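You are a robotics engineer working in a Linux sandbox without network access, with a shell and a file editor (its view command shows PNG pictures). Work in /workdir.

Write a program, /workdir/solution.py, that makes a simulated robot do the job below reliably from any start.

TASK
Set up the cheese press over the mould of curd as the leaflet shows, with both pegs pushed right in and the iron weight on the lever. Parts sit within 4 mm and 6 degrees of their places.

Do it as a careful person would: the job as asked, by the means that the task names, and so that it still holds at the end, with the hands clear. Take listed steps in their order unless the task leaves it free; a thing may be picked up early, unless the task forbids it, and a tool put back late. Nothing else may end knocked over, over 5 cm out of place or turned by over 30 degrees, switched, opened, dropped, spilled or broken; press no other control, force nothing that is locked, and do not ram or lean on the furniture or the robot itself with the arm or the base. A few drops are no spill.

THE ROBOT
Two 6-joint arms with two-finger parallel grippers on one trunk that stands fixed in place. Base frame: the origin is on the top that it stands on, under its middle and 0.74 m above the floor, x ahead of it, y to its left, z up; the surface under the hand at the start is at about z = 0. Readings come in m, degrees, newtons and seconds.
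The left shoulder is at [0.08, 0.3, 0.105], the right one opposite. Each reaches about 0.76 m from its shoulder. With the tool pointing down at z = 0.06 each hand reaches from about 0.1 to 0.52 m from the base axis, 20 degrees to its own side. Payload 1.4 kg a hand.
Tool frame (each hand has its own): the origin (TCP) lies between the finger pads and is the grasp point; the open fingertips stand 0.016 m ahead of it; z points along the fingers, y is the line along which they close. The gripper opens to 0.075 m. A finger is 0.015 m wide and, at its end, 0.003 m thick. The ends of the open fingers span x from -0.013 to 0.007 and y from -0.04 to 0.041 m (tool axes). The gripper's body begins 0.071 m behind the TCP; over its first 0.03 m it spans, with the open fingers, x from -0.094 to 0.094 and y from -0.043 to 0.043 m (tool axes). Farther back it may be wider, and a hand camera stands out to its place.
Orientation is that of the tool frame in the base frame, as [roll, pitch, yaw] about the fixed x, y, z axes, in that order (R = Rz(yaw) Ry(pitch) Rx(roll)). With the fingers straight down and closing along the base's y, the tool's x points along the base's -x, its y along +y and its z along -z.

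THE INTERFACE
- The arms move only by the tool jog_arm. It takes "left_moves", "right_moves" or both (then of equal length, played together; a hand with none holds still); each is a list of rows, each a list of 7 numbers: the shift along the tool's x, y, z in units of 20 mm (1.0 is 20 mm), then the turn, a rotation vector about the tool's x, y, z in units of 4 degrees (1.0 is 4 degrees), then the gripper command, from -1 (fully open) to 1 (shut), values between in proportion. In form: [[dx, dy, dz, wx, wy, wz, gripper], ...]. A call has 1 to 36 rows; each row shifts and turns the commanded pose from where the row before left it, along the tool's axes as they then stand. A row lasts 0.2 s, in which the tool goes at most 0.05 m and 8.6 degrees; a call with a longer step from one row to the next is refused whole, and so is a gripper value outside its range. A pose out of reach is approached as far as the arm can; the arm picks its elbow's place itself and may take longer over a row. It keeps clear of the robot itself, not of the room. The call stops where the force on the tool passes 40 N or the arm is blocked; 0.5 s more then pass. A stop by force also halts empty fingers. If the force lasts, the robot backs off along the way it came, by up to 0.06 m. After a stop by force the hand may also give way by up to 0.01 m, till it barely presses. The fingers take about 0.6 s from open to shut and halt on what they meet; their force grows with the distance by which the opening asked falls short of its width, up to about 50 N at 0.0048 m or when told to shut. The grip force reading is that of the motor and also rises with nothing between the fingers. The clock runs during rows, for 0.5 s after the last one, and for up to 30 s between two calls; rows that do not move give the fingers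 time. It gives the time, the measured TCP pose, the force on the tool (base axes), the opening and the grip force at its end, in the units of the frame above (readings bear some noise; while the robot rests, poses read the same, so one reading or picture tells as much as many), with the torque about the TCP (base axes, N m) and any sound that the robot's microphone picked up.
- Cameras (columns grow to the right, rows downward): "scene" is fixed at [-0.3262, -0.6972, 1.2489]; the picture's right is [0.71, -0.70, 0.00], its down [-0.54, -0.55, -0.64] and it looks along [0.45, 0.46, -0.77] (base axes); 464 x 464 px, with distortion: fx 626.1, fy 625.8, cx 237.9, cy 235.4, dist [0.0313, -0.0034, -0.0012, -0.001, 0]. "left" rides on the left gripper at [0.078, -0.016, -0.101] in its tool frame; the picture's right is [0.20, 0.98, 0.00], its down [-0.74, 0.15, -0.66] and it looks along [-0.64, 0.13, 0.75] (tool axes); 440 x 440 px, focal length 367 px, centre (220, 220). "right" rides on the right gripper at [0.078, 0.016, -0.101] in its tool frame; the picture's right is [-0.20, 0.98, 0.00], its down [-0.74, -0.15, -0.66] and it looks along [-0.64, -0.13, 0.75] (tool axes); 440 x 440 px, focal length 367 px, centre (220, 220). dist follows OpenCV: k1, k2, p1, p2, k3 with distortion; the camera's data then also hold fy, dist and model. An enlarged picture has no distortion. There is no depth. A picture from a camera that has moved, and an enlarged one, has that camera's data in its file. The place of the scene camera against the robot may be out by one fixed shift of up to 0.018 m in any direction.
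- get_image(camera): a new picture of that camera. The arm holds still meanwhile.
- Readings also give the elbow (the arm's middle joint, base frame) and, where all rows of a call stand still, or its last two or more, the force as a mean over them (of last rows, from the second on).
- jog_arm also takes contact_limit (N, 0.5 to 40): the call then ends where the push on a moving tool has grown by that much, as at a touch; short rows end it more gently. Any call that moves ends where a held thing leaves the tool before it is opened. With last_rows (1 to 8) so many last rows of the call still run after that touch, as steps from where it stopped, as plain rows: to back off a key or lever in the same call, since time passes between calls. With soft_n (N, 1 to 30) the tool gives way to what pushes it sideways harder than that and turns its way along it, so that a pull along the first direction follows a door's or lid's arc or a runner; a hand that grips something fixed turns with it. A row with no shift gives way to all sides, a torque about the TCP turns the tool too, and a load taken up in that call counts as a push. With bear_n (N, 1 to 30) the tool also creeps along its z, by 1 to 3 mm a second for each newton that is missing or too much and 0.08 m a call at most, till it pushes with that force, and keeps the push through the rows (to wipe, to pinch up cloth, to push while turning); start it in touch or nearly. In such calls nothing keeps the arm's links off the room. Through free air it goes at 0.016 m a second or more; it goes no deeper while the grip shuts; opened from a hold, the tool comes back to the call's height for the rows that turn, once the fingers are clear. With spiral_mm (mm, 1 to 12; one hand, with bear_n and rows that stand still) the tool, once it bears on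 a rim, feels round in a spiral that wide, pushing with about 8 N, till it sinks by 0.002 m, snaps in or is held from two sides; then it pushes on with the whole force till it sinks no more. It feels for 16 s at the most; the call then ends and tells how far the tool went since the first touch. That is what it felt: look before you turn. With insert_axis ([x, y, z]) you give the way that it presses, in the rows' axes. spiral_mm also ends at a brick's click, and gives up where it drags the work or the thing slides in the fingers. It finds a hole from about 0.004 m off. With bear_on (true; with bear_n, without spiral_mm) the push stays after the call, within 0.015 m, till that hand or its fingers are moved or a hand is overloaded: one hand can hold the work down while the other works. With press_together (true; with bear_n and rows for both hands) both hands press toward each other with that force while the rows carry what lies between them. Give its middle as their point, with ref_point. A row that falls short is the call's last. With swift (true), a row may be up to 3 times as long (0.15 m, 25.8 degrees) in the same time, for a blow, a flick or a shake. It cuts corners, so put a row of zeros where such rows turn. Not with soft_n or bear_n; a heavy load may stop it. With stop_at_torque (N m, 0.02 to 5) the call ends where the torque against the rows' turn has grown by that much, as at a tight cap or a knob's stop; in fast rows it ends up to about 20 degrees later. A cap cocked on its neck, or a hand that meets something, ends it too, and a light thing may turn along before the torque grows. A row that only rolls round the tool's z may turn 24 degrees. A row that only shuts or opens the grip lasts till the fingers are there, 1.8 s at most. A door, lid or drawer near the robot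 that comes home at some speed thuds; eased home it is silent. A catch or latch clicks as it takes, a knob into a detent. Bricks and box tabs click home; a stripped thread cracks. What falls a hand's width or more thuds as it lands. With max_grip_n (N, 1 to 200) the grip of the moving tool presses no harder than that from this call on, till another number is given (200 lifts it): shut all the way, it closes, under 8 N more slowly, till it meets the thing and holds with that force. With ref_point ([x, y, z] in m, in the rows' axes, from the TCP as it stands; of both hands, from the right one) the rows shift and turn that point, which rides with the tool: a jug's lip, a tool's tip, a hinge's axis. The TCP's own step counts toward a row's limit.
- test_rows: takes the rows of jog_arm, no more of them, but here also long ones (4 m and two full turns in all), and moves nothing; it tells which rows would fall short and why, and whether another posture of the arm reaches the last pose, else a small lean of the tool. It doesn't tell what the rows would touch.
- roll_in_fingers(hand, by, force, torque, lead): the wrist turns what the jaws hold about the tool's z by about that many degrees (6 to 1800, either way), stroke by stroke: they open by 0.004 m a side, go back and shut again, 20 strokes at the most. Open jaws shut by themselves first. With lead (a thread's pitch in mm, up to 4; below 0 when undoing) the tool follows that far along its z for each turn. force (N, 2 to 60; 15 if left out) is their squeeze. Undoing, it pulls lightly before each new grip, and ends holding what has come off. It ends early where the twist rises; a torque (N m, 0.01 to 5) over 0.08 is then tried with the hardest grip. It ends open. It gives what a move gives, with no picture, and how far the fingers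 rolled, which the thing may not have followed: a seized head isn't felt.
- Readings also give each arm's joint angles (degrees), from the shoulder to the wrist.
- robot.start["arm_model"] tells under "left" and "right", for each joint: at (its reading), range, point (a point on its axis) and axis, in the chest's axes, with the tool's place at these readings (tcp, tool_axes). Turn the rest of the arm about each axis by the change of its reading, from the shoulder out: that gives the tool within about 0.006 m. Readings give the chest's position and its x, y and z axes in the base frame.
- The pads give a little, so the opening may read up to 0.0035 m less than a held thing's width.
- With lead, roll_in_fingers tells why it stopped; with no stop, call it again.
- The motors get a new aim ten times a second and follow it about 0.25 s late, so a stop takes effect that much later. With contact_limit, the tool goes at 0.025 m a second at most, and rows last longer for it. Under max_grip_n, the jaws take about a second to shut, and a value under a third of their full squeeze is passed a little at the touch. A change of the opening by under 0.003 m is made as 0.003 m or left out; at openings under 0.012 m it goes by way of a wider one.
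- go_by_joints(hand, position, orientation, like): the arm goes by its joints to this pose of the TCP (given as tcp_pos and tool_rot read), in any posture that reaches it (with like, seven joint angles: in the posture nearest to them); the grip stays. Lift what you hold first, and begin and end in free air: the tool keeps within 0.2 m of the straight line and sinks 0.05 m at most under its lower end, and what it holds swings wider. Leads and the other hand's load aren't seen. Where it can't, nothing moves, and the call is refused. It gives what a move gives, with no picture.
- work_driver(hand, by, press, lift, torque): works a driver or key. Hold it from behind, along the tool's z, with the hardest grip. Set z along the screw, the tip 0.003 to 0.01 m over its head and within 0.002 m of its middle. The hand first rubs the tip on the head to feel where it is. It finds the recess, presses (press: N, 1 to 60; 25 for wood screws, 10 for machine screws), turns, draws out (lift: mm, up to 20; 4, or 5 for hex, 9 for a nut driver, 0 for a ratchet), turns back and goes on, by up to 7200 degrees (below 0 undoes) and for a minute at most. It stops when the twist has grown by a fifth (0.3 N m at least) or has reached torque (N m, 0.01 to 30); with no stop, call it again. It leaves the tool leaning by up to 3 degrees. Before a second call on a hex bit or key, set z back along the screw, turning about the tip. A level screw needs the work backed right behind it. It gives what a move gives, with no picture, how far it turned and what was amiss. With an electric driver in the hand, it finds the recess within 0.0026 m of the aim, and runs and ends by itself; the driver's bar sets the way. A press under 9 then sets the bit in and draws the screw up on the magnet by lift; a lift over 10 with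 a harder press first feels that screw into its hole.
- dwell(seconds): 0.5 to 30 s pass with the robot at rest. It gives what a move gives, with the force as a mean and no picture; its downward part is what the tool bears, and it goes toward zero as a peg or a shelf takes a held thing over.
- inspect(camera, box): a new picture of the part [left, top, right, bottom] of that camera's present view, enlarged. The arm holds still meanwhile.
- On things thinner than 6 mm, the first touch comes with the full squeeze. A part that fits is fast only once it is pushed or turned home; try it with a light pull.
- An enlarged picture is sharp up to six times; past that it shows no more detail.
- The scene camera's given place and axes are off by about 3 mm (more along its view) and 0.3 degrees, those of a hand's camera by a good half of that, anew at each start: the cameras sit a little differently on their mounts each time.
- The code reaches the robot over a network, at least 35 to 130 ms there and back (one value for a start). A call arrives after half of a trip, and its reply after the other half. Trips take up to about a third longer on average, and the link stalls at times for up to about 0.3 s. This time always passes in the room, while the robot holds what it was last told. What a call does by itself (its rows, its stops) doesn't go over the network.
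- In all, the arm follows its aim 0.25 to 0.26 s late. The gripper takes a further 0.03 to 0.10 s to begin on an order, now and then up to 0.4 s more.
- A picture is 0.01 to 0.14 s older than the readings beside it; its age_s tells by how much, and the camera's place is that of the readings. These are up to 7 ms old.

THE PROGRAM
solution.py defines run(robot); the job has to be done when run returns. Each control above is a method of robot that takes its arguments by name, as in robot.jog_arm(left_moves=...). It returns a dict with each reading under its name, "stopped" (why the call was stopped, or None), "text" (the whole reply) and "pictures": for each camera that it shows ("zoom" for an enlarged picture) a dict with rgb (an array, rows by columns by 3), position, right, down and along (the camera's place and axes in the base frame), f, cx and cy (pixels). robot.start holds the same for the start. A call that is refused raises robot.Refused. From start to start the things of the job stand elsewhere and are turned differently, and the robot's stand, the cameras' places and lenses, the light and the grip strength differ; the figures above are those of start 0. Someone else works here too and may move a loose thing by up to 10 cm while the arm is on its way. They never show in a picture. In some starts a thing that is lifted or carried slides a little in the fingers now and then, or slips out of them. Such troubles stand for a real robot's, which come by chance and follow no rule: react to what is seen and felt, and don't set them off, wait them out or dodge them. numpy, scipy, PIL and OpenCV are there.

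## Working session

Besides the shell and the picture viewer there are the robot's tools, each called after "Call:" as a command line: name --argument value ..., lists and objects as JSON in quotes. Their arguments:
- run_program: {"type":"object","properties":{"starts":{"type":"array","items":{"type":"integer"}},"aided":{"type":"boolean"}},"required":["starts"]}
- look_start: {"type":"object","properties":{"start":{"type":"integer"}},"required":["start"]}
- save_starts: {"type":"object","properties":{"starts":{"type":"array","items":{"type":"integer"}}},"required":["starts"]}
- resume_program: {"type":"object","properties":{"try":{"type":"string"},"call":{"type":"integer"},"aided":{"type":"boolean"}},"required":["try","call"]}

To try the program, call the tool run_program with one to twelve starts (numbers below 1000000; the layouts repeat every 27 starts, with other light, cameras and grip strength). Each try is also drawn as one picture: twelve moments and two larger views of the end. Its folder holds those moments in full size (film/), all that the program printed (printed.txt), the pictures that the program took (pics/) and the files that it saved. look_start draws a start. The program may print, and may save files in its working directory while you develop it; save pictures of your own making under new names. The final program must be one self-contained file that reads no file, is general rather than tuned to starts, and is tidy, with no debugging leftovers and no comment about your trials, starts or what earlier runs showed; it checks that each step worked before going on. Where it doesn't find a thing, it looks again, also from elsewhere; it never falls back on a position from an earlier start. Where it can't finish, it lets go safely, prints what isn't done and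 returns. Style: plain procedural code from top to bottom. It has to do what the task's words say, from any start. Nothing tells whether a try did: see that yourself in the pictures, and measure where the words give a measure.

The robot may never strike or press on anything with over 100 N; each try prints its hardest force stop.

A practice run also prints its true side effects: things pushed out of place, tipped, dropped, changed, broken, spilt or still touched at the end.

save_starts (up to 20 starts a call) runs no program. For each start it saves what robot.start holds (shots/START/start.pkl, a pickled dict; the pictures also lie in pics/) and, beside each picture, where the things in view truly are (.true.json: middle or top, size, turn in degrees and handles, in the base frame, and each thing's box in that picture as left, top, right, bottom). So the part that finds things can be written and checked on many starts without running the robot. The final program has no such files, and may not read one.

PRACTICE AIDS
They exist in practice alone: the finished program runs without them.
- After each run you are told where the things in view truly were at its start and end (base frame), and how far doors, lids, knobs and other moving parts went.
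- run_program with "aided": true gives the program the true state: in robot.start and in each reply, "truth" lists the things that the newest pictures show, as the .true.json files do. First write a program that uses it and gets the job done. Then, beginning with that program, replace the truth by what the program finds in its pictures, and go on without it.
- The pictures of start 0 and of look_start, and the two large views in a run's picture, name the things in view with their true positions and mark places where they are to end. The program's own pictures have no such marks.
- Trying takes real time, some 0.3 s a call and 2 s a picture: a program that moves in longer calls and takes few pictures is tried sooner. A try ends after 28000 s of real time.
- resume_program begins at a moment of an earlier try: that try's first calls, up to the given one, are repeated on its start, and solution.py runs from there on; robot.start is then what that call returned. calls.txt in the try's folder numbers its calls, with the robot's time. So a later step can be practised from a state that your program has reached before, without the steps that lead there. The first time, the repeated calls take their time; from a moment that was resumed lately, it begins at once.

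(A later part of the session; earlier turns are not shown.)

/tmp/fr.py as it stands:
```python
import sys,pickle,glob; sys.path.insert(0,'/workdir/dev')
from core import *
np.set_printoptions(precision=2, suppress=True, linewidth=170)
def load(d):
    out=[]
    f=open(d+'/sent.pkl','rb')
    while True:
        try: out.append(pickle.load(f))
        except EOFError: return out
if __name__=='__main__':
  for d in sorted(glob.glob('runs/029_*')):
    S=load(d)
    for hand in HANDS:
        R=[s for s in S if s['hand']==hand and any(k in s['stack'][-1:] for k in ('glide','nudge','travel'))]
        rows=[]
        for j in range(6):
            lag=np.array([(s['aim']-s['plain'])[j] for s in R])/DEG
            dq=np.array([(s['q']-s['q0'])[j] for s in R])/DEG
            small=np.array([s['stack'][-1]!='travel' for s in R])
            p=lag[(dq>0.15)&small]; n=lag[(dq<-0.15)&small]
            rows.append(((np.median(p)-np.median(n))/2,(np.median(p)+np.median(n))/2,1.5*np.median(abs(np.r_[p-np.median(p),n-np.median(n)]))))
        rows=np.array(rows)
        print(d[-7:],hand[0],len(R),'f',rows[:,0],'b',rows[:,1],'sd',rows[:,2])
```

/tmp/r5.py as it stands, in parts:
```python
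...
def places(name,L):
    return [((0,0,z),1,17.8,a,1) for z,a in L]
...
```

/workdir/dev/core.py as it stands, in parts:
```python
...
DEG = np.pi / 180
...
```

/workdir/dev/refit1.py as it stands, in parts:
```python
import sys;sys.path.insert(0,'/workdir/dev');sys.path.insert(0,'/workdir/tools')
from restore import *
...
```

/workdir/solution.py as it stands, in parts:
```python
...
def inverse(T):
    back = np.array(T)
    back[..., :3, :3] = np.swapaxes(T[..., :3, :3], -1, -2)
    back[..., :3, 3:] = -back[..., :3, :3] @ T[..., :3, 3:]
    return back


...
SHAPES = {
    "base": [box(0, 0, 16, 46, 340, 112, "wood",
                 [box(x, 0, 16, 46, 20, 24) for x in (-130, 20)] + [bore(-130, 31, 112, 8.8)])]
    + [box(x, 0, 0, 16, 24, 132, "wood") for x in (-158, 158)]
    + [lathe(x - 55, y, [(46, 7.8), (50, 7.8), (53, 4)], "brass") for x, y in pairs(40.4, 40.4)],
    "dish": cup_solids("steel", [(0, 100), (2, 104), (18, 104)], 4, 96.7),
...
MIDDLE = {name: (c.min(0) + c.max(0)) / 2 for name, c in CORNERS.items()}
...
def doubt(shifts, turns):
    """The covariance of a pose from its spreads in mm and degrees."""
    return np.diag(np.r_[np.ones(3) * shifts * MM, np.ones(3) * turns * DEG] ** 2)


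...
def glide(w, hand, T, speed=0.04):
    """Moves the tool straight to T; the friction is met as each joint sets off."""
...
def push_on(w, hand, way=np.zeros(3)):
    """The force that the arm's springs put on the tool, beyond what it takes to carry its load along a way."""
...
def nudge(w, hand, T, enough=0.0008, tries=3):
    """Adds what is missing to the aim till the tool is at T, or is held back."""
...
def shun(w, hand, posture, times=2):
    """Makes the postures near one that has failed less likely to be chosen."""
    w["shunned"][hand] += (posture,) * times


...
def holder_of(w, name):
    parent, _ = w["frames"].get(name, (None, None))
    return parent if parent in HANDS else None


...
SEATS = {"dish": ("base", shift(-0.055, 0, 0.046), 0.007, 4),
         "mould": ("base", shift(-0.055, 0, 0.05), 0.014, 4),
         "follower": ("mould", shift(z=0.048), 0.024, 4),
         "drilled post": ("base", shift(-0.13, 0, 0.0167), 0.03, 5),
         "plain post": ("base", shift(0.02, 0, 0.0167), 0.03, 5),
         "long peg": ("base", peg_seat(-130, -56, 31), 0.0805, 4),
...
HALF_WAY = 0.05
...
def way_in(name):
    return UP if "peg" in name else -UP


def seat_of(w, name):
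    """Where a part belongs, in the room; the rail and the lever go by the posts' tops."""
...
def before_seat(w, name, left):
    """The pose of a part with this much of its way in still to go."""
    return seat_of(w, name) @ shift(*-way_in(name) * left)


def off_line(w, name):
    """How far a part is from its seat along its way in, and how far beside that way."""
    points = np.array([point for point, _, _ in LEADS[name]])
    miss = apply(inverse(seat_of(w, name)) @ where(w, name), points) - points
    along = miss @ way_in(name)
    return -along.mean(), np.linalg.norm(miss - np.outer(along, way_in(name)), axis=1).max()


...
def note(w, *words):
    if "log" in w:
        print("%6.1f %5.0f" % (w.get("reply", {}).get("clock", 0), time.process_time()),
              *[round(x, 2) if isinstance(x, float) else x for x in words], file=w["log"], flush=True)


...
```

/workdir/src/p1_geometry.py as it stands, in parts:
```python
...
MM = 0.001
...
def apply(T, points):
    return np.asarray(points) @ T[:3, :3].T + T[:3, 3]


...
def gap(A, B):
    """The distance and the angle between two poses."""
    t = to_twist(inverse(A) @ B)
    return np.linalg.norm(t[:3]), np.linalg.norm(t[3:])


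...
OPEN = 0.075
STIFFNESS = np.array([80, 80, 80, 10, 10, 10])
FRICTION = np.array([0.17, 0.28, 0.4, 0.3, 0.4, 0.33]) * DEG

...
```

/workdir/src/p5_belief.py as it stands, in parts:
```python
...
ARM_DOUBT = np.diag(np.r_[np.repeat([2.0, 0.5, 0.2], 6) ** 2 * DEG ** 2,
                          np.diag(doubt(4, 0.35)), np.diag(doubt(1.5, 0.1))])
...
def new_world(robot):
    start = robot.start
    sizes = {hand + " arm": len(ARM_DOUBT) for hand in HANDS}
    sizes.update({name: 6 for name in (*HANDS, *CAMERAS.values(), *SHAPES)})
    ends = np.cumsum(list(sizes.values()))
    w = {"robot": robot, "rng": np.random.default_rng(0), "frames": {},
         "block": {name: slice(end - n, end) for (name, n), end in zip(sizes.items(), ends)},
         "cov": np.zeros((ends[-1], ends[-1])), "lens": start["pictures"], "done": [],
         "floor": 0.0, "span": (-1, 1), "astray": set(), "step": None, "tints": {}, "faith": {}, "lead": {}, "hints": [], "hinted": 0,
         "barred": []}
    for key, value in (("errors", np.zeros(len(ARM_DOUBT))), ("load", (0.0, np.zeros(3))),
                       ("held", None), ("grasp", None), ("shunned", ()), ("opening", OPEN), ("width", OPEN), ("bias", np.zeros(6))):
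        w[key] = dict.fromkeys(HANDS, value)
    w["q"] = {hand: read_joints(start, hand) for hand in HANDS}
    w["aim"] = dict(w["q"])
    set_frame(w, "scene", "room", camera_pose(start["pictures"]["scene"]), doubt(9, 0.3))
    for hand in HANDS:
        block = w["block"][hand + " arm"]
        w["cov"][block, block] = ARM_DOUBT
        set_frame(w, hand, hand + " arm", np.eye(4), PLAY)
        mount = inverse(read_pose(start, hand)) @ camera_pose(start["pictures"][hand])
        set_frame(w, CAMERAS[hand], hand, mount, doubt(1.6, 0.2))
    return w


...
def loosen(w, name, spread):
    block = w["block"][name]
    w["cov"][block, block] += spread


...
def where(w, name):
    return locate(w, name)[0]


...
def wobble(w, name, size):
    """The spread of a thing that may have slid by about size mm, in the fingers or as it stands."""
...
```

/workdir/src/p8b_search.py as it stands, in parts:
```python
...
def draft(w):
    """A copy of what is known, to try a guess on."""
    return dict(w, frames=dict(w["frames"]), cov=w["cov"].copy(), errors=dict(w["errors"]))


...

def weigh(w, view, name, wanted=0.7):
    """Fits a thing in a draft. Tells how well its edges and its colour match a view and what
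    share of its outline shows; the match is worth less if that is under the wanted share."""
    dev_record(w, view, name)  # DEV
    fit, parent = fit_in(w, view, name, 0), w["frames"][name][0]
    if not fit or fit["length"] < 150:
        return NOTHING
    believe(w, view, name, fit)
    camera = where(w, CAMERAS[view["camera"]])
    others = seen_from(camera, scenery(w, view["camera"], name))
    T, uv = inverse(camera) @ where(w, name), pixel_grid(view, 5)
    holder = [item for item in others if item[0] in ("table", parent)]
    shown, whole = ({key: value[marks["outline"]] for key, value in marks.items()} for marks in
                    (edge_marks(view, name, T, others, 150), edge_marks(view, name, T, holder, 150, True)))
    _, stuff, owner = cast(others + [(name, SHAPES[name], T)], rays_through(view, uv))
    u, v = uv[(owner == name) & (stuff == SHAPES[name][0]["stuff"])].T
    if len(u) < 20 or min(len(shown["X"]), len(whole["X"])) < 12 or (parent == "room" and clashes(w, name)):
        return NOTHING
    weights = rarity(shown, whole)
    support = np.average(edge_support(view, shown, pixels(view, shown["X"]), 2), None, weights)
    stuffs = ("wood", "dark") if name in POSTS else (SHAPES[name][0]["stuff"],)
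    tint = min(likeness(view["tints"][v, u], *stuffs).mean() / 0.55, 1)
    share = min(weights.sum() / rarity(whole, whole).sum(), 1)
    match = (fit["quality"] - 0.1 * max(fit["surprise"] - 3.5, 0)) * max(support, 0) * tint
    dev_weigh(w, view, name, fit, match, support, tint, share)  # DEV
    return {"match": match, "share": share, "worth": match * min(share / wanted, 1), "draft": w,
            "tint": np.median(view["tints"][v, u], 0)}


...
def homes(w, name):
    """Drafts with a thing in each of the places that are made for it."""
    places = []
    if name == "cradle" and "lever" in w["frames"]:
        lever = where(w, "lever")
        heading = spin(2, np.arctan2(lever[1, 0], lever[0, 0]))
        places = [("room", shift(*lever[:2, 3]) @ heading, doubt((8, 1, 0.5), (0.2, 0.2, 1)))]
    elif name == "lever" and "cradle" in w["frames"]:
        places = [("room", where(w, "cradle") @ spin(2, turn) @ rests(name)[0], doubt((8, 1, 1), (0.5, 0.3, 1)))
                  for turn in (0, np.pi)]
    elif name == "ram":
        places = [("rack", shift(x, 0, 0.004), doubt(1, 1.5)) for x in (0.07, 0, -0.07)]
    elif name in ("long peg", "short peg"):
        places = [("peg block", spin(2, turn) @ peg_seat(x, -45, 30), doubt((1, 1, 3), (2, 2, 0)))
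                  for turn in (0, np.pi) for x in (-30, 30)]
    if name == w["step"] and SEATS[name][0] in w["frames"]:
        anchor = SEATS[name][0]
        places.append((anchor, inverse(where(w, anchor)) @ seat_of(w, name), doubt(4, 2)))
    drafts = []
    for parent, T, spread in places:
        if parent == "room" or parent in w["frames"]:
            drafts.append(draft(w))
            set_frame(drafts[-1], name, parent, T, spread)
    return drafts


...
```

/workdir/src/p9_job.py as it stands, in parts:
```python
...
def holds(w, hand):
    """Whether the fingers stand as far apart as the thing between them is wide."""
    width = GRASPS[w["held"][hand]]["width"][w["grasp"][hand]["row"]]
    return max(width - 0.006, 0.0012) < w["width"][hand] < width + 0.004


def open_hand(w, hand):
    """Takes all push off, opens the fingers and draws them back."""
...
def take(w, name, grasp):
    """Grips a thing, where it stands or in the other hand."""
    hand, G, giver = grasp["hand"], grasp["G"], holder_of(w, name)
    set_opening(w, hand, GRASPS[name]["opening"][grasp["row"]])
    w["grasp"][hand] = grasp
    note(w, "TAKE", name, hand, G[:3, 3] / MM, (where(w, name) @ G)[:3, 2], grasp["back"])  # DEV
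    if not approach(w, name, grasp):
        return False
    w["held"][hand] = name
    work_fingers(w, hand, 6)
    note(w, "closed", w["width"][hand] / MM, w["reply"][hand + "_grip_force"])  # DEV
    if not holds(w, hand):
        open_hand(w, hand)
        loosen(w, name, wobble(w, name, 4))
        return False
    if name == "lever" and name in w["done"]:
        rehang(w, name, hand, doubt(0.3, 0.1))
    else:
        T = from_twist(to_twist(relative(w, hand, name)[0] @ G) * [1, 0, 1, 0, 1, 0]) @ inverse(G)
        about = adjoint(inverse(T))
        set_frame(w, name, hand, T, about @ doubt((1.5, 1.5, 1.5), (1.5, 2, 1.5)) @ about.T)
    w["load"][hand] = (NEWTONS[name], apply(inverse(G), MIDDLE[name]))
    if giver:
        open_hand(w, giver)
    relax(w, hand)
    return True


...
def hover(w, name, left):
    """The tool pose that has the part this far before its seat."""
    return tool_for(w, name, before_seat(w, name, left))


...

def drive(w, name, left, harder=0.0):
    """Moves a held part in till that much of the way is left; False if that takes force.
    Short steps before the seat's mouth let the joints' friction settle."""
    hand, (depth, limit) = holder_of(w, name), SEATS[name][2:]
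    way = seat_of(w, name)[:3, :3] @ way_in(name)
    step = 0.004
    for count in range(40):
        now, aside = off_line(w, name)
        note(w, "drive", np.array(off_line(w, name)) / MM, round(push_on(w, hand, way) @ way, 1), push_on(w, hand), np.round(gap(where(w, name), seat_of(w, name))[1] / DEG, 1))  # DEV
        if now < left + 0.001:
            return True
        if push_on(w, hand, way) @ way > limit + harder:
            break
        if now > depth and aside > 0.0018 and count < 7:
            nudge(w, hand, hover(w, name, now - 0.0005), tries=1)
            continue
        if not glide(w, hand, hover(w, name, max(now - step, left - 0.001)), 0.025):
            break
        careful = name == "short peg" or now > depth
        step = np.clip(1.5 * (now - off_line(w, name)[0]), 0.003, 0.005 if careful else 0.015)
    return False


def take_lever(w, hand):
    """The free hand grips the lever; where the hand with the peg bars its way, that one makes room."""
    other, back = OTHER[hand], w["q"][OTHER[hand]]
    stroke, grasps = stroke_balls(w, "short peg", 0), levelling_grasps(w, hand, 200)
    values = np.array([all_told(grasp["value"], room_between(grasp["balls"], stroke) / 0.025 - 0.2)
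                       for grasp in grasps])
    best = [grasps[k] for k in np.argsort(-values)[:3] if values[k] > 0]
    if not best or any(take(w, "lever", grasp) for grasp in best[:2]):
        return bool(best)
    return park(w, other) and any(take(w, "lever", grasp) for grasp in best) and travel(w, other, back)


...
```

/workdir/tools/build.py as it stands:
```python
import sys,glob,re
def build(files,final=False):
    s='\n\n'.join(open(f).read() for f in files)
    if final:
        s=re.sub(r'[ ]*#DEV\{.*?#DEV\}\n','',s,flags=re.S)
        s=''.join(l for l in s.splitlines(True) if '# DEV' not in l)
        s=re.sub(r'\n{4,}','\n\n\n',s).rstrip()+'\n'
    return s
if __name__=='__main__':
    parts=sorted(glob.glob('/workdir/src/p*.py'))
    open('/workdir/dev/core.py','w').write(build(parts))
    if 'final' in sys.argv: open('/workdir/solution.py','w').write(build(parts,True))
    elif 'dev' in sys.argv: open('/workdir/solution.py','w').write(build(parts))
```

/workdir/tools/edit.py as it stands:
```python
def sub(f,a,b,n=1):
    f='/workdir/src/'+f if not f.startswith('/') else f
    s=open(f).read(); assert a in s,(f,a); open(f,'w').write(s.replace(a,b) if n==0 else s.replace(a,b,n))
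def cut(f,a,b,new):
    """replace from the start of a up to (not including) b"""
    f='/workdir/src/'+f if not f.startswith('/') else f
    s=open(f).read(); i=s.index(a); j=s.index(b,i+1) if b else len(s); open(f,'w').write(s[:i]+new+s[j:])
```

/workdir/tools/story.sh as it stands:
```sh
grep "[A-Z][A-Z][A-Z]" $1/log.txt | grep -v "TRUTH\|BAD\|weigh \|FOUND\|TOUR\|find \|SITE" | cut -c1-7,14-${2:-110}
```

```bash
cd /workdir && export OMP_NUM_THREADS=1 && python3 - <<'EOF'
import sys; sys.path.insert(0,'/tmp')
from fr import *
np.set_printoptions(precision=2, suppress=True, linewidth=200, sign=' ', floatmode='fixed')
S=load('runs/029_start15')
for s in S:
    if s['hand']=='left' and 1404<s['clock']<1525:
        print('%.0f %-6s'%(s['clock'],s['stack'][-1]),'da',((s['aim']-s['aim0'])/DEG)[:5].clip(-9,9),'dq',((s['q']-s['q0'])/DEG)[:5].clip(-9,9),'lag',((s['aim']-s['plain'])/DEG)[:5], np.round(s['force'],1))
print(s['bias']/DEG, [ (s['bias']/DEG) for s in S if s['hand']=='left' and 1404<s['clock']<1525][:1])
EOF
```

```text
1404 glide  da [-0.10 -1.60 -2.83  4.31 -0.35] dq [ 0.04 -1.31 -3.23  4.46 -0.03] lag [-0.21 -1.09 -0.41  0.18 -0.46] [-0.30  0.80 -2.00]
1428 travel da [-2.39 -9.00  9.00 -9.00  9.00] dq [-2.23 -9.00  9.00 -9.00  9.00] lag [-0.37 -0.09  0.25 -0.66  0.23] [ 0.30 -1.50  0.70]
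1431 glide  da [-3.56  1.45 -1.76 -1.25 -5.03] dq [-3.47  0.58 -0.72 -1.00 -4.22] lag [-0.46  0.78 -0.78 -0.91 -0.58] [-0.70  1.70 -1.10]
1437 glide  da [-0.37  1.11 -0.50 -0.92 -0.19] dq [-0.34  1.41 -0.48 -0.84 -0.13] lag [-0.43  0.52 -0.70 -1.13 -0.58] [-1.90  2.10  0.00]
1438 nudge  da [-0.01 -0.31 -0.01 -0.07 -0.03] dq [-0.02 -0.03  0.02 -0.50 -0.02] lag [-0.43  0.23 -0.74 -0.70 -0.59] [-1.40  0.70 -0.40]
1439 nudge  da [ 0.01 -0.29 -0.03  0.42 -0.01] dq [-0.16 -0.04 -0.03  0.06 -0.44] lag [-0.25 -0.01 -0.74 -0.34 -0.16] [-0.50  0.90 -0.40]
1440 nudge  da [ 0.18 -0.25  0.00  0.37  0.43] dq [-0.01 -0.00 -0.00  0.01 -0.02] lag [-0.07 -0.26 -0.74  0.02  0.29] [ 0.30 -0.70 -0.60]
1464 glide  da [ 0.98 -0.60  1.50  0.36  1.24] dq [ 0.74 -0.21  0.72  0.21  1.16] lag [ 0.20 -0.64  0.20  0.30  0.41] [ 0.90 -2.50  0.20]
1465 glide  da [-0.91 -0.06 -1.04  0.03 -1.40] dq [-0.38 -0.36 -0.01  0.36 -0.68] lag [-0.34 -0.34 -0.82 -0.04 -0.31] [-0.60 -0.70 -1.10]
1466 nudge  da [ 0.00  0.30 -0.39 -0.36  0.13] dq [-0.05  0.14 -0.21 -0.24 -0.07] lag [-0.28 -0.18 -1.00 -0.16 -0.12] [-0.10 -0.20 -0.20]
1467 nudge  da [ 0.06  0.16 -0.18 -0.13  0.19] dq [ 0.03 -0.06 -0.24  0.20  0.12] lag [-0.25  0.04 -0.94 -0.48 -0.05] [-0.90  0.00 -0.60]
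1468 nudge  da [ 0.03  0.22  0.06 -0.33  0.06] dq [ 0.04  0.03 -0.03 -0.01  0.04] lag [-0.26  0.22 -0.85 -0.81 -0.03] [-1.20 -0.30  0.70]
1469 glide  da [-0.78  0.74 -0.22 -0.49 -1.06] dq [-0.59  0.35 -0.18 -0.58 -0.50] lag [-0.45  0.61 -0.89 -0.72 -0.60] [-0.50  1.40  0.70]
1470 glide  da [-0.90  0.78 -0.41 -0.04 -0.95] dq [-1.11  1.03 -0.37 -0.79 -1.31] lag [-0.25  0.36 -0.93  0.02 -0.24] [-1.00  2.00 -0.30]
1471 glide  da [-0.94  0.44 -0.56  0.63 -0.94] dq [-0.77  0.21 -0.08  0.16 -0.67] lag [-0.41  0.59 -1.42  0.50 -0.51] [-1.00  0.90 -1.70]
1472 relax  da [ 0.24 -0.54  1.40 -0.70  0.45] dq [ 0.12  0.08  0.04 -0.12  0.22] lag [-0.30 -0.03 -0.06 -0.09 -0.28] [-0.20 -0.30  0.60]
1474 glide  da [ 2.97 -1.87  1.33  1.09  3.21] dq [ 2.60 -1.21  0.88  0.48  2.74] lag [ 0.07 -0.68  0.39  0.53  0.20] [ 1.20 -1.60 -0.20]
1475 glide  da [ 0.33 -0.50 -0.00  0.52 -0.18] dq [ 0.31 -0.37 -0.08  0.44 -0.02] lag [ 0.09 -0.82  0.47  0.61  0.04] [ 1.30 -1.60 -0.70]
1476 glide  da [-1.00  0.81 -0.72 -0.03 -1.11] dq [-0.46  0.01 -0.01  0.09 -0.76] lag [-0.45 -0.03 -0.24  0.49 -0.31] [-0.40  1.00  0.10]
1477 nudge  da [-0.12  0.19 -0.16 -0.10  0.13] dq [-0.42 -0.01  0.11 -0.10 -0.33] lag [-0.14  0.16 -0.52  0.50  0.14] [-1.30  0.60 -1.10]
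1478 nudge  da [ 0.30  0.20 -0.27 -0.00  0.44] dq [ 0.34  0.01 -0.05  0.05  0.85] lag [-0.18  0.35 -0.73  0.44 -0.26] [-1.20  1.90 -0.40]
1479 nudge  da [-0.05  0.19 -0.21 -0.06 -0.42] dq [-0.12  0.07 -0.03  0.16 -0.42] lag [-0.11  0.47 -0.91  0.21 -0.26] [-0.50  1.10 -0.20]
1480 glide  da [ 0.08  0.28 -0.18 -1.11  0.12] dq [-0.07  0.33 -0.33 -0.30 -0.08] lag [ 0.03  0.42 -0.76 -0.59 -0.06] [-1.00  1.90 -1.00]
1481 nudge  da [ 0.09 -0.06  0.16 -0.09  0.11] dq [ 0.19 -0.02 -0.01  0.03  0.19] lag [-0.07  0.37 -0.59 -0.71 -0.15] [ 0.50  1.30 -0.70]
1481 nudge  da [-0.11 -0.04  0.17 -0.12 -0.09] dq [-0.01  0.03 -0.03 -0.01 -0.01] lag [-0.17  0.30 -0.39 -0.82 -0.22] [-0.30  0.30 -1.00]
1482 nudge  da [-0.10 -0.08  0.20 -0.11 -0.08] dq [-0.09  0.01  0.05 -0.16 -0.09] lag [-0.19  0.21 -0.24 -0.77 -0.21] [ 0.00  0.80 -0.50]
1484 glide  da [ 1.01 -0.95  1.13  0.24  1.44] dq [ 0.57 -0.09  0.48  0.02  0.58] lag [ 0.25 -0.65  0.41 -0.55  0.65] [ 0.50 -0.60  0.20]
1485 glide  da [-0.92 -0.09 -0.91 -0.04 -1.14] dq [-0.26 -0.13  0.02 -0.30  0.04] lag [-0.41 -0.61 -0.52 -0.29 -0.53] [ 0.20 -0.50 -1.00]
1486 nudge  da [-0.07  0.03 -0.25  0.26 -0.33] dq [-0.17 -0.09 -0.04  0.12 -0.57] lag [-0.30 -0.48 -0.73 -0.16 -0.29] [-0.20 -0.30 -2.00]
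1486 nudge  da [ 0.10  0.12 -0.21  0.14  0.24] dq [ 0.03  0.06 -0.07 -0.09  0.03] lag [-0.23 -0.42 -0.87  0.07 -0.08] [-0.20  1.40 -0.80]
1488 glide  da [-0.73  1.12 -0.46  0.25 -0.80] dq [-0.45  0.43 -0.43  0.10 -0.36] lag [-0.51  0.27 -0.90  0.22 -0.52] [-0.60  0.50 -1.10]
1489 glide  da [-0.86  0.43 -0.37  0.03 -0.77] dq [-0.92  0.19 -0.17 -0.03 -0.82] lag [-0.45  0.52 -1.10  0.28 -0.47] [ 0.00  1.60  0.70]
1490 glide  da [-0.83  0.76 -0.64 -0.30 -0.85] dq [-0.88  0.50 -0.64  0.03 -0.90] lag [-0.39  0.78 -1.10 -0.04 -0.42] [-1.60  0.90 -1.20]
1491 relax  da [ 0.22 -0.73  1.08 -0.16  0.37] dq [ 0.05 -0.10  0.01  0.09  0.06] lag [-0.22  0.15 -0.03 -0.30 -0.12] [-0.40 -0.50 -0.60]
1492 glide  da [ 2.71 -1.58  1.62  0.55  2.94] dq [ 2.41 -0.99  1.25  0.09  2.72] lag [ 0.08 -0.44  0.34  0.17  0.11] [ 1.10 -1.10 -0.70]
1494 glide  da [ 0.41 -0.25  0.12 -0.42  0.33] dq [ 0.38 -0.43  0.13  0.20  0.29] lag [ 0.11 -0.26  0.33 -0.45  0.15] [ 1.80 -0.40 -0.40]
1495 glide  da [-1.01  1.11 -1.06 -0.44 -1.39] dq [-0.67 -0.02  0.05 -0.04 -1.20] lag [-0.23  0.87 -0.78 -0.85 -0.04] [-0.20  1.90  0.00]
1496 glide  da [-0.36  0.75 -0.47 -0.42  0.40] dq [-0.29  1.22 -0.25 -1.07  0.14] lag [-0.30  0.40 -1.00 -0.19  0.22] [-0.70  1.60 -0.20]
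1497 nudge  da [ 0.07 -0.50 -0.20  0.66 -0.02] dq [ 0.11  0.01 -0.19 -0.02  0.10] lag [-0.35 -0.11 -1.00  0.49  0.10] [-0.30  1.30 -2.30]
1498 nudge  da [-0.04 -0.51 -0.00  0.68 -0.11] dq [-0.09 -0.03 -0.11  0.24 -0.09] lag [-0.29 -0.60 -0.89  0.93  0.08] [ 0.40  0.20 -1.10]
1498 nudge  da [ 0.06 -0.49  0.11  0.44 -0.02] dq [-0.01 -0.67 -0.07  1.24 -0.10] lag [-0.22 -0.42 -0.71  0.13  0.17] [-1.00 -0.80 -1.70]
1500 glide  da [ 0.14  0.68  0.49 -1.36  0.31] dq [ 0.06  0.01  0.04 -1.16  0.34] lag [-0.14  0.24 -0.26 -0.08  0.14] [ 0.30 -0.40  0.30]
1500 nudge  da [-0.01  0.15  0.09  0.43 -0.19] dq [ 0.06 -0.04 -0.01  0.35 -0.14] lag [-0.20  0.44 -0.16 -0.00  0.09] [-0.20  0.30 -2.20]
1501 nudge  da [-0.06  0.19  0.10  0.08 -0.05] dq [-0.11  0.43 -0.03 -0.09 -0.00] lag [-0.15  0.20 -0.03  0.17  0.05] [-0.40 -1.00 -0.90]
1502 nudge  da [ 0.06 -0.24  0.14  0.17 -0.04] dq [ 0.16  0.03  0.03 -0.06  0.06] lag [-0.24 -0.07  0.07  0.40 -0.05] [ 0.30 -0.70  0.30]
1506 glide  da [ 1.08 -0.86  0.87  0.18  1.31] dq [ 0.71 -0.06  0.47  0.10  1.02] lag [ 0.18 -0.89  0.46  0.50  0.29] [ 2.50 -1.20 -0.50]
1507 glide  da [-0.92 -0.33 -0.73  0.01 -1.39] dq [-0.43 -0.63 -0.02  0.54 -0.83] lag [-0.31 -0.59 -0.25 -0.03 -0.28] [ 0.20 -1.80 -0.70]
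1508 nudge  da [ 0.04  0.29 -0.16 -0.51  0.17] dq [-0.06 -0.02  0.04 -0.23 -0.07] lag [-0.21 -0.29 -0.45 -0.31 -0.04] [-0.80 -0.50 -0.60]
1508 nudge  da [ 0.09  0.30 -0.20 -0.28  0.23] dq [-0.06  0.03 -0.03 -0.01 -0.06] lag [-0.06 -0.02 -0.63 -0.59  0.25] [-1.00  0.20 -1.40]
1509 nudge  da [ 0.15  0.26 -0.17 -0.27  0.29] dq [ 0.06  0.05 -0.01 -0.64  0.56] lag [ 0.03  0.19 -0.79 -0.22 -0.02] [ 0.30 -0.80 -1.00]
1510 glide  da [-0.36  0.43 -0.23  0.65 -0.83] dq [-0.12  0.17 -0.08  0.00 -0.72] lag [-0.21  0.45 -0.93  0.42 -0.14] [-0.80  1.60  0.70]
1511 nudge  da [ 0.04  0.12 -0.14  0.33  0.32] dq [ 0.02 -0.03 -0.31  0.64  0.03] lag [-0.20  0.60 -0.77  0.12  0.15] [-1.10  1.20 -0.80]
1512 nudge  da [ 0.02  0.13  0.17 -0.30  0.29] dq [-0.00  0.30 -0.01  0.02  0.20] lag [-0.17  0.43 -0.58 -0.20  0.24] [-1.70  0.80 -0.50]
1513 nudge  da [ 0.03 -0.17  0.19 -0.31  0.09] dq [ 0.05 -0.03 -0.03  0.06  0.05] lag [-0.19  0.29 -0.37 -0.57  0.28] [-0.90  0.70 -0.30]
1514 glide  da [ 0.10 -0.49  0.89 -0.40  0.20] dq [ 0.16 -0.03  0.16 -0.43  0.25] lag [-0.25 -0.17  0.36 -0.54  0.23] [ 0.70 -1.60 -0.30]
1515 nudge  da [-0.13 -0.10  0.06  0.03 -0.11] dq [ 0.00  0.01  0.01 -0.03  0.00] lag [-0.38 -0.29  0.41 -0.48  0.12] [-1.20 -1.00  0.30]
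1516 nudge  da [-0.13 -0.12  0.05  0.06 -0.11] dq [-0.15 -0.06  0.05  0.12 -0.14] lag [-0.36 -0.34  0.41 -0.53  0.15] [ 0.00 -1.10  0.60]
1517 glide  da [-0.72  1.05 -1.22 -0.11 -1.28] dq [-0.64  0.19 -0.04 -0.16 -0.54] lag [-0.45  0.53 -0.77 -0.49 -0.59] [-0.90  2.10 -0.60]
1518 glide  da [-0.84  0.67 -0.72 -0.07 -0.90] dq [-1.07  0.40 -0.74  0.01 -1.29] lag [-0.22  0.79 -0.75 -0.57 -0.21] [-1.30  1.60  0.80]
1519 glide  da [-0.86  0.89 -0.48 -0.19 -0.85] dq [-0.77  1.40 -0.44 -0.67 -0.77] lag [-0.31  0.28 -0.79 -0.09 -0.30] [-1.30  0.30 -0.40]
1520 glide  da [-0.97  0.19 -0.57  0.55 -0.99] dq [-1.01  0.16 -0.45  0.17 -1.02] lag [-0.27  0.31 -0.91  0.29 -0.27] [-2.10  1.10 -1.10]
1522 glide  da [-0.87  0.61 -0.62  0.09 -0.88] dq [-0.70  0.33 -0.63  0.60 -0.70] lag [-0.43  0.59 -0.90 -0.22 -0.46] [-1.60  1.00 -0.70]
1522 glide  da [-0.67  0.69 -0.35 -0.86 -0.60] dq [-0.72  0.61 -0.25 -0.58 -0.54] lag [-0.38  0.67 -1.00 -0.50 -0.52] [-1.10  0.80 -1.00]
[-0.68  0.87 -0.92 -0.15 -0.76 -0.56] [array([-0.14,  0.26,  0.11, -0.05,  0.06, -0.20])]
```

```bash
cd /workdir && grep -a -h "RESULT mould\|CENTRE" runs/02[5789]_*/log.txt | cut -c14-80 | tr '\n' ';' | sed 's/  */ /g'; echo; grep -a -c "CAUGHT" runs/029_*/log.txt; sed -n 1,78p src/p7_grasps.py
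```

```text
RESULT mould [-0. 0.3 0. -0. 0. 0.2] True;RESULT mould [-0.1 0.1 0.1 -0.1 -0.1 -0.1] True;RESULT mould [ 1. -1.1 0.1 -0. -0.1 -0.2] True;RESULT mould [-0.3 -0.6 0.7 -0.1 -0.1 0.2] True;RESULT mould [ 1.1 -0.2 0.5 0. -0.1 -0.4] True;RESULT mould [ 2.4 -0.4 0.2 -0.1 -0.1 -0.3] True;RESULT mould [-0. 0.6 0. 0.1 0.1 -0.1] True;CENTRE [ 2.3 -1. -0. ];CENTRE [-1.6 1.9 -0. ];CENTRE [-0.7 0.9 -0. ];RESULT mould [ 0.2 -0.5 -0.1 -0.2 -0.1 0.1] True;CENTRE [ 2.5 2.7 -0. ];CENTRE [ 1.3 -0.1 -0. ];RESULT mould [-0.3 -1.8 -0. -0. 0. 0.3] True;CENTRE [3.7 1.9 0. ];CENTRE [-0.6 -3.4 0. ];CENTRE [ 1.2 -0. 0. ];RESULT mould [ 1.3 -0.5 0. -0.2 -0. -0.5] True;CENTRE [2.8 3. 0. ];CENTRE [-0.8 0.6 0. ];RESULT mould [ 0.7 -0.5 0.4 -0.1 -0.1 0.2] True;CENTRE [ 2.2 2.8 -0. ];CENTRE [-1.7 0.4 -0. ];CENTRE [-0.9 0.3 -0. ];RESULT mould [ 0.3 0.1 -0. -0.3 -0.1 0.4] True;CENTRE [ 1.9 2.5 -0. ];CENTRE [-1.1 -1.2 -0. ];RESULT mould [ 1.8 -0.1 -0.1 0. -0.1 0.1] True;CENTRE [ 0.4 1.8 -0. ];CENTRE [-0.8 0.7 -0. ];RESULT mould [ 0.5 0.7 0.1 0.1 0.1 -0. ] True;CENTRE [ 0.8 0.2 -0. ];RESULT mould [ 1.1 0.9 -0.1 0. -0. -0. ] True;CENTRE [-0.7 1. -0. ];RESULT mould [ 0.2 -0.1 0. 0. 0. 0.1] True;CENTRE [ 0.1 0.1 -0. ];RESULT mould [-1.5 -2. 0. -0.1 -0.2 -0.3] True;CENTRE [ 2.5 -1.2 -0. ];CENTRE [-0.1 -0.7 -0. ];RESULT mould [-0.7 0. -0.1 -0. -0. -0.1] True;CENTRE [ 0.7 0.2 -0. ];RESULT mould [ 0.6 0.3 0.2 -0.1 -0.1 0.1] True;RESULT mould [ 1.2 0.5 0. -0.1 -0.2 -0.2] True;CENTRE [-1.2 0.4 0. ];RESULT mould [-4.4 -4.5 0.2 0. 0. -0.3] False;RESULT mould [-0.5 0.6 0.1 -0. -0.2 -0.3] True;CENTRE [ 0.5 -0.8 -0. ];RESULT mould [-0.7 -0.2 -0.2 0.1 0. -0. ] True;CENTRE [ 0.1 -0.6 0. ];RESULT mould [0.8 1.3 0. 0. 0. 0.4] True;CENTRE [ 0.4 -1.6 -0. ];RESULT mould [ 1.8 -0.2 0.1 -0.1 -0.1 -0.2] True;CENTRE [-1.5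 -0.1 -0. ];
runs/029_start14/log.txt:0
runs/029_start15/log.txt:2
runs/029_start17/log.txt:0
runs/029_start18/log.txt:0
runs/029_start21/log.txt:0
runs/029_start34/log.txt:0
# ---------------------------------------------------------------- choosing grasps

NEWTONS = {"base": 8.5, "dish": 1.0, "mould": 2.5, "follower": 0.5, "drilled post": 1.2,
           "plain post": 1.2, "long peg": 0.1, "rail": 0.8, "ram": 0.2, "lever": 0.7,
           "short peg": 0.1, "weight": 4.5}
BACKS = np.array([(length * np.sin(a * DEG), 0, -length * np.cos(a * DEG)) for a, length in
                  ((0, 0.07), (35, 0.07), (-35, 0.07), (70, 0.07), (-70, 0.07), (0, 0.04), (35, 0.04))])


def symmetries(name):
    count = 24 if name in ROUND else {"ram": 4, "lever": 1, "base": 1}.get(name, 2)
    turns = spin(2, np.arange(count) * 2 * np.pi / count)
    if name in ("rail", "ram", "weight"):
        return np.vstack([turns, turns @ shift(z=2 * MIDDLE[name][2]) @ spin(0, np.pi)])
    return turns


def resting_pose(name):
    """How a thing lies when it is set down on the table."""
    if "peg" in name:
        tilt = (93.7 if name == "long peg" else 90) * DEG
        return shift(z=0.0089) @ spin(1, tilt) @ shift(z=0.003)
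    if "post" in name or name == "ram":
        return shift(z=CORNERS[name][:, 0].max()) @ spin(1, np.pi / 2)
    return spin(1, 2.3 * DEG) @ shift(z=-0.0055) if name == "lever" else np.eye(4)


def pinch_places(name):
    """Rows of (point, closing axis, width, how far ahead of the TCP, merit), in mm."""
    if name in ("dish", "mould"):
        return [((0, 50.2, 12), 1, 4, 9, 1)] if name == "dish" else [((0, 40.1, 62), 1, 4, 7, 1)]
    if name == "base":
        return [((20, y, 39), 1, 44, 16, 1) for y in (-34, 34)]
    if name == "follower":
        return [((0, 0, 27), 1, 29.4, 7, 1), ((0, 29, 7), 2, 13.9, 8, 0.3)]
    if name == "weight":
        return [((0, 0, 17), 1, 50, 3, 1), ((0, 0, 22), 1, 50, 3, 0.9)]
    if name == "ram":
        return [((0, 0, z), 1, 18, ahead, merit)
                for z, ahead, merit in ((70, 3, 1), (43, 7, 0.8), (43, 12, 0.7), (72, 12, 0.7))]
    if "peg" in name:
        shaft = [((0, 0, z), 1, 8, 8, 0.4) for z in ((25, 55) if name == "long peg" else (22,))]
        return [((0, 0, z), 1, 17.8, ahead, merit)
                for z, ahead, merit in ((-13, 5, 1), (-13, 10.5, 0.95), (-18, 8, 0.7), (-18, 12, 0.6))] + shaft
    if "post" in name:
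        body = [(z, (29.3, 35.5), merit) for z, merit in ((60, 0.7), (95, 1), (130, 1))]
        neck = [(z, (23.7, 29.8), merit) for z, merit in ((172, 0.9), (195, 0.8))]
        return [((0, 0, z), axis, widths[axis], 4, merit)
                for z, widths, merit in body + neck for axis in (0, 1)]
    if name == "rail":
        return ([((x, 0, 8), 1, 48, 11, merit) for x, merit in ((0, 1), (25, 0.9), (50, 0.7), (88, 0.4))]
                + [((x, y, 7.9), 2, 15.7, 0, merit) for x, y, merit in ((36, 0, 0.9), (36, 12, 0.8))])
    return [((x, 0, 22.2), axis, (0, 12, 21.7)[axis], 6, 1 - abs(x - 15) / 200)
            for x in (-95, -60, -25, 0, 25, 55, 85) for axis in (1, 2)]


def grasp_table(name):
    """The tool poses in the thing's frame that pinch it and touch it nowhere else."""
    rows = []
    for point, axis, width, ahead, merit in pinch_places(name):
        closing, across = np.eye(3)[axis], np.eye(3)[(axis + 1) % 3]
        for angle, sign in itertools.product(np.arange(36) * 10 * DEG, (1, -1)):
            if sign < 0 and name not in ("base", "dish", "mould", "lever", "rail") and axis < 2:
                continue
            G = axes(spin(axis, angle)[:3, :3] @ across, sign * closing, np.array(point) * MM)
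            if name == "base" and G[2, 2] > -0.98:
                continue
            rows.append((G @ shift(min(3, 8.5 - ahead / 2) * MM, 0, -ahead * MM), width * MM, merit))
    G, width, merit = (np.array(column) for column in zip(*rows))
    opening = np.minimum(width + (0.036 if "post" in name else 0.024), OPEN)
    boxes = obstacles([(name, np.eye(4))])

    def clearance(T, gaps):
        return room_to_things(placed(T, np.array([closing_balls("left", g, g) for g in gaps])), boxes, NIMBLE)

    good = clearance(G, opening) > 0.006
    if name not in ("dish", "mould"):
        good &= clearance(G, width + 0.008) > 0
```

```bash
cd /workdir && cat > /tmp/e3.py <<'EOF'
import sys
sys.path.insert(0,'/workdir/tools')
from edit import sub,cut
sub('p1_geometry.py','FRICTION = np.array([0.17, 0.28, 0.4, 0.3, 0.4, 0.33]) * DEG','FRICTION = np.array([0.17, 0.38, 0.45, 0.33, 0.34, 0.3]) * DEG')
cut('p9_job.py','def drive(w, name, left, harder=0.0):','def take_lever(w, hand):','''def drive(w, name, left, harder=0.0):
    """Moves a held part in till that much of the way is left; False if that takes force.
    Short steps before the seat's mouth let the joints' friction settle, and tell how big it is."""
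    hand, (depth, limit) = holder_of(w, name), SEATS[name][2:]
    way = seat_of(w, name)[:3, :3] @ way_in(name)
    step, free_run = 0.004, []
    for count in range(40):
        (now, aside), push = off_line(w, name), push_on(w, hand, way) @ way
        if count and now > depth:
            free_run.append(push)
            w["drag"][hand] = np.clip(np.median(free_run), 0, 2)
        note(w, "drive", np.array(off_line(w, name)) / MM, round(push, 1), round(w["drag"][hand], 1), push_on(w, hand), np.round(gap(where(w, name), seat_of(w, name))[1] / DEG, 1))  # DEV
        if now < left + 0.001:
            return True
        if push > limit + harder + w["drag"][hand]:
            break
        if now > depth and aside > 0.0018 and count < 7:
            nudge(w, hand, hover(w, name, now - 0.0005), tries=1)
        elif glide(w, hand, hover(w, name, max(now - step, left - 0.001)), 0.025):
            careful = name == "short peg" or now > depth
            step = np.clip(1.5 * (now - off_line(w, name)[0]), 0.003, 0.005 if careful else 0.015)
        else:
            break
    return False


''')
sub('p9_job.py','''    if not holds(w, hand):
        open_hand(w, hand)
        loosen(w, name, wobble(w, name, 4))
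        return False
''','''    if not holds(w, hand):
        open_hand(w, hand)
        loosen(w, name, wobble(w, name, 4))
        if name not in w["done"] and not giver:
            w["misses"][name].append(apply(where(w, name), MIDDLE[name]))
            w["astray"].add(name)
        return False
    w["misses"][name], w["drag"][hand] = [], 0.0
    w["gripped"].add(name)
''')
sub('p5_belief.py','''         "floor": 0.0, "span": (-1, 1), "astray": set(), "step": None, "tints": {}, "faith": {}, "lead": {}, "hints": [], "hinted": 0,
         "barred": []}
    for key, value in (("errors", np.zeros(len(ARM_DOUBT))), ("load", (0.0, np.zeros(3))),
                       ("held", None), ("grasp", None), ("shunned", ()), ("opening", OPEN), ("width", OPEN), ("bias", np.zeros(6))):
''','''         "floor": 0.0, "span": (-1, 1), "astray": set(), "gripped": set(), "step": None, "barred": [],
         "tints": {}, "faith": {}, "lead": {}, "hints": [], "hinted": 0, "misses": {name: [] for name in SHAPES}}
    for key, value in (("errors", np.zeros(len(ARM_DOUBT))), ("load", (0.0, np.zeros(3))), ("held", None),
                       ("grasp", None), ("shunned", ()), ("opening", OPEN), ("width", OPEN),
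                       ("bias", np.zeros(6)), ("drag", 0.0)):
''')
sub('p8b_search.py','''    if name == w["step"] and SEATS[name][0] in w["frames"]:
''','''    if name == w["step"] and name in w["gripped"] and SEATS[name][0] in w["frames"]:
''')
sub('p8b_search.py','''    match = (fit["quality"] - 0.1 * max(fit["surprise"] - 3.5, 0)) * max(support, 0) * tint
''','''    misses = sum(np.linalg.norm(apply(where(w, name), MIDDLE[name]) - miss) < 0.025 for miss in w["misses"][name])
    match = (fit["quality"] - 0.1 * max(fit["surprise"] - 3.5, 0)) * max(support, 0) * tint * 0.7 ** misses
''')
sub('p8b_search.py','''    """Fits a thing in a draft. Tells how well its edges and its colour match a view and what
    share of its outline shows; the match is worth less if that is under the wanted share."""''','''    """Fits a thing in a draft. Tells how well its edges and its colour match a view and what
    share of its outline shows; the match is worth less if that is under the wanted share, and
    where the fingers have closed in vain."""''')
EOF
python3 /tmp/e3.py && python3 tools/build.py dev && python3 tools/lint.py solution.py; grep -n "astray" src/*.py | cut -c1-140
```

```text
unused local dev_record T
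unused: ['dev_place', 'run']
src/p5_belief.py:46:         "floor": 0.0, "span": (-1, 1), "astray": set(), "gripped": set(), "step": None, "barred": [],
src/p8b_search.py:360:        if name in w["frames"] and name not in w["astray"] and not holder_of(w, name):
src/p9_job.py:35:    """Looks at the last named thing with each camera; one that none of them sees is astray."""
src/p9_job.py:38:        w["astray"].add(names[-1])
src/p9_job.py:47:    return not w["astray"]
src/p9_job.py:109:            w["astray"].add(name)
src/p9_job.py:234:        w["astray"].add(name)
src/p9_job.py:426:        w["astray"].add(name)
src/p9_job.py:428:    w["astray"] |= {name, "base"} - set(w["frames"])
src/p9_job.py:429:    gone = [other for other in SEARCH_ORDER if other in w["astray"] and not seek(w, other)]
src/p9_job.py:430:    w["astray"].clear()
```

```bash
cd /workdir && cat > /tmp/e4.py <<'EOF'
import sys
sys.path.insert(0,'/workdir/tools')
from edit import sub,cut
sub('p9_job.py','''        open_hand(w, hand)
        loosen(w, name, wobble(w, name, 4))
        if name not in w["done"] and not giver:
            w["misses"][name].append(apply(where(w, name), MIDDLE[name]))
            w["astray"].add(name)
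        return False
''','''        shun(w, hand, w["q"][hand], 1)
        open_hand(w, hand)
        loosen(w, name, wobble(w, name, 4))
        w["misses"][name].append(apply(where(w, name), MIDDLE[name]))
        if gripped_in_vain(w, name) and not giver and name not in w["done"]:
            w["astray"].add(name)
        return False
''')
sub('p8b_search.py','''    misses = sum(np.linalg.norm(apply(where(w, name), MIDDLE[name]) - miss) < 0.025 for miss in w["misses"][name])
    match = (fit["quality"] - 0.1 * max(fit["surprise"] - 3.5, 0)) * max(support, 0) * tint * 0.7 ** misses
''','''    match = (fit["quality"] - 0.1 * max(fit["surprise"] - 3.5, 0)) * max(support, 0) * tint
    match *= 0.6 if gripped_in_vain(w, name) else 1
''')
sub('p8b_search.py','''    share of its outline shows; the match is worth less if that is under the wanted share, and
    where the fingers have closed in vain."""''','''    share of its outline shows; the match is worth less if that is under the wanted share."""''')
sub('p8b_search.py','''def weigh(w, view, name, wanted=0.7):''','''def gripped_in_vain(w, name):
    """Whether the fingers have missed a thing twice where it is thought to be."""
    middle = apply(where(w, name), MIDDLE[name])
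    return sum(np.linalg.norm(middle - miss) < 0.025 for miss in w["misses"][name]) > 1


def weigh(w, view, name, wanted=0.7):''')
sub('p8b_search.py','''        places.append((anchor, inverse(where(w, anchor)) @ seat_of(w, name), doubt(4, 2)))
''','''        lefts = (0, HALF_WAY) if name == "long peg" else (0, 0.015) if name == "short peg" else (0,)
        places += [(anchor, inverse(where(w, anchor)) @ before_seat(w, name, left), doubt(4, 2)) for left in lefts]
''')
EOF
python3 /tmp/e4.py && python3 tools/build.py dev && python3 tools/lint.py solution.py; sh tools/story.sh runs/029_start34 110 | awk '$1>560 && $1<860' | head -40; grep -a "FOUND" runs/029_*/log.txt | grep -a -v " ok " | head
```

```text
unused local dev_record T
unused: ['dev_place', 'run']
 586.9 RESULT follower [-0.5  0.1  0.1  0.   0.1 -0.2] True
 586.9 EXAMINE mould [0.  1.4] 0.29
 586.9 EXAMINE mould [0.  1.4] 0.29
 586.9 EXAMINE mould [0.  1.4] 0.29
 586.9 EXAMINE mould [0.  1.4] 0.29
 586.9 CENTRE [-1.5 -0.1 -0. ]
 586.9 ROUTE drilled post 0.71 0 0
 586.9 TAKE drilled post right [-4.8  0.  96.5] [ 0.2  0.3 -0.9] 0
 615.1 HAND OVER drilled post right [344.2   6.3 254.1]
 624.2 STOPPED stopped in row 36 (right hand): the held thing left the tool; the commanded pose is now t
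 624.2 LOST drilled post
 630.0 SEEK drilled post
 655.1 ROUTE drilled post
 655.1 SHOVE drilled post left [ 263.7 -220.4   23.6] [ 325.1 -223.4   23.6]
 716.6 ROUTE drilled post
 716.6 SHOVE drilled post right [ 529.8 -271.4   28.3] [ 535.7 -235.8   28.3]
 765.6 ROUTE drilled post 0.1 0 0
 765.6 TAKE drilled post right [-4.  0. 92.] [ 0. -0. -1.] 0
 785.4 HAND OVER drilled post right [318.  -21.2 153.8]
 795.4 TAKE drilled post left [  0.    4.6 197. ] [ 0.2 -0.9 -0.4] 1
 815.5 ROUTE drilled post 3.01 0 0
 815.5 PUT IN drilled post left [ 0.1 -0.5 -0.9] [76.3  2.1 83.7 64.9 87.2 -5.9]
runs/029_start34/log.txt: 212.7   103 FOUND drilled post 0.35 WRONG 3mm 38d
```

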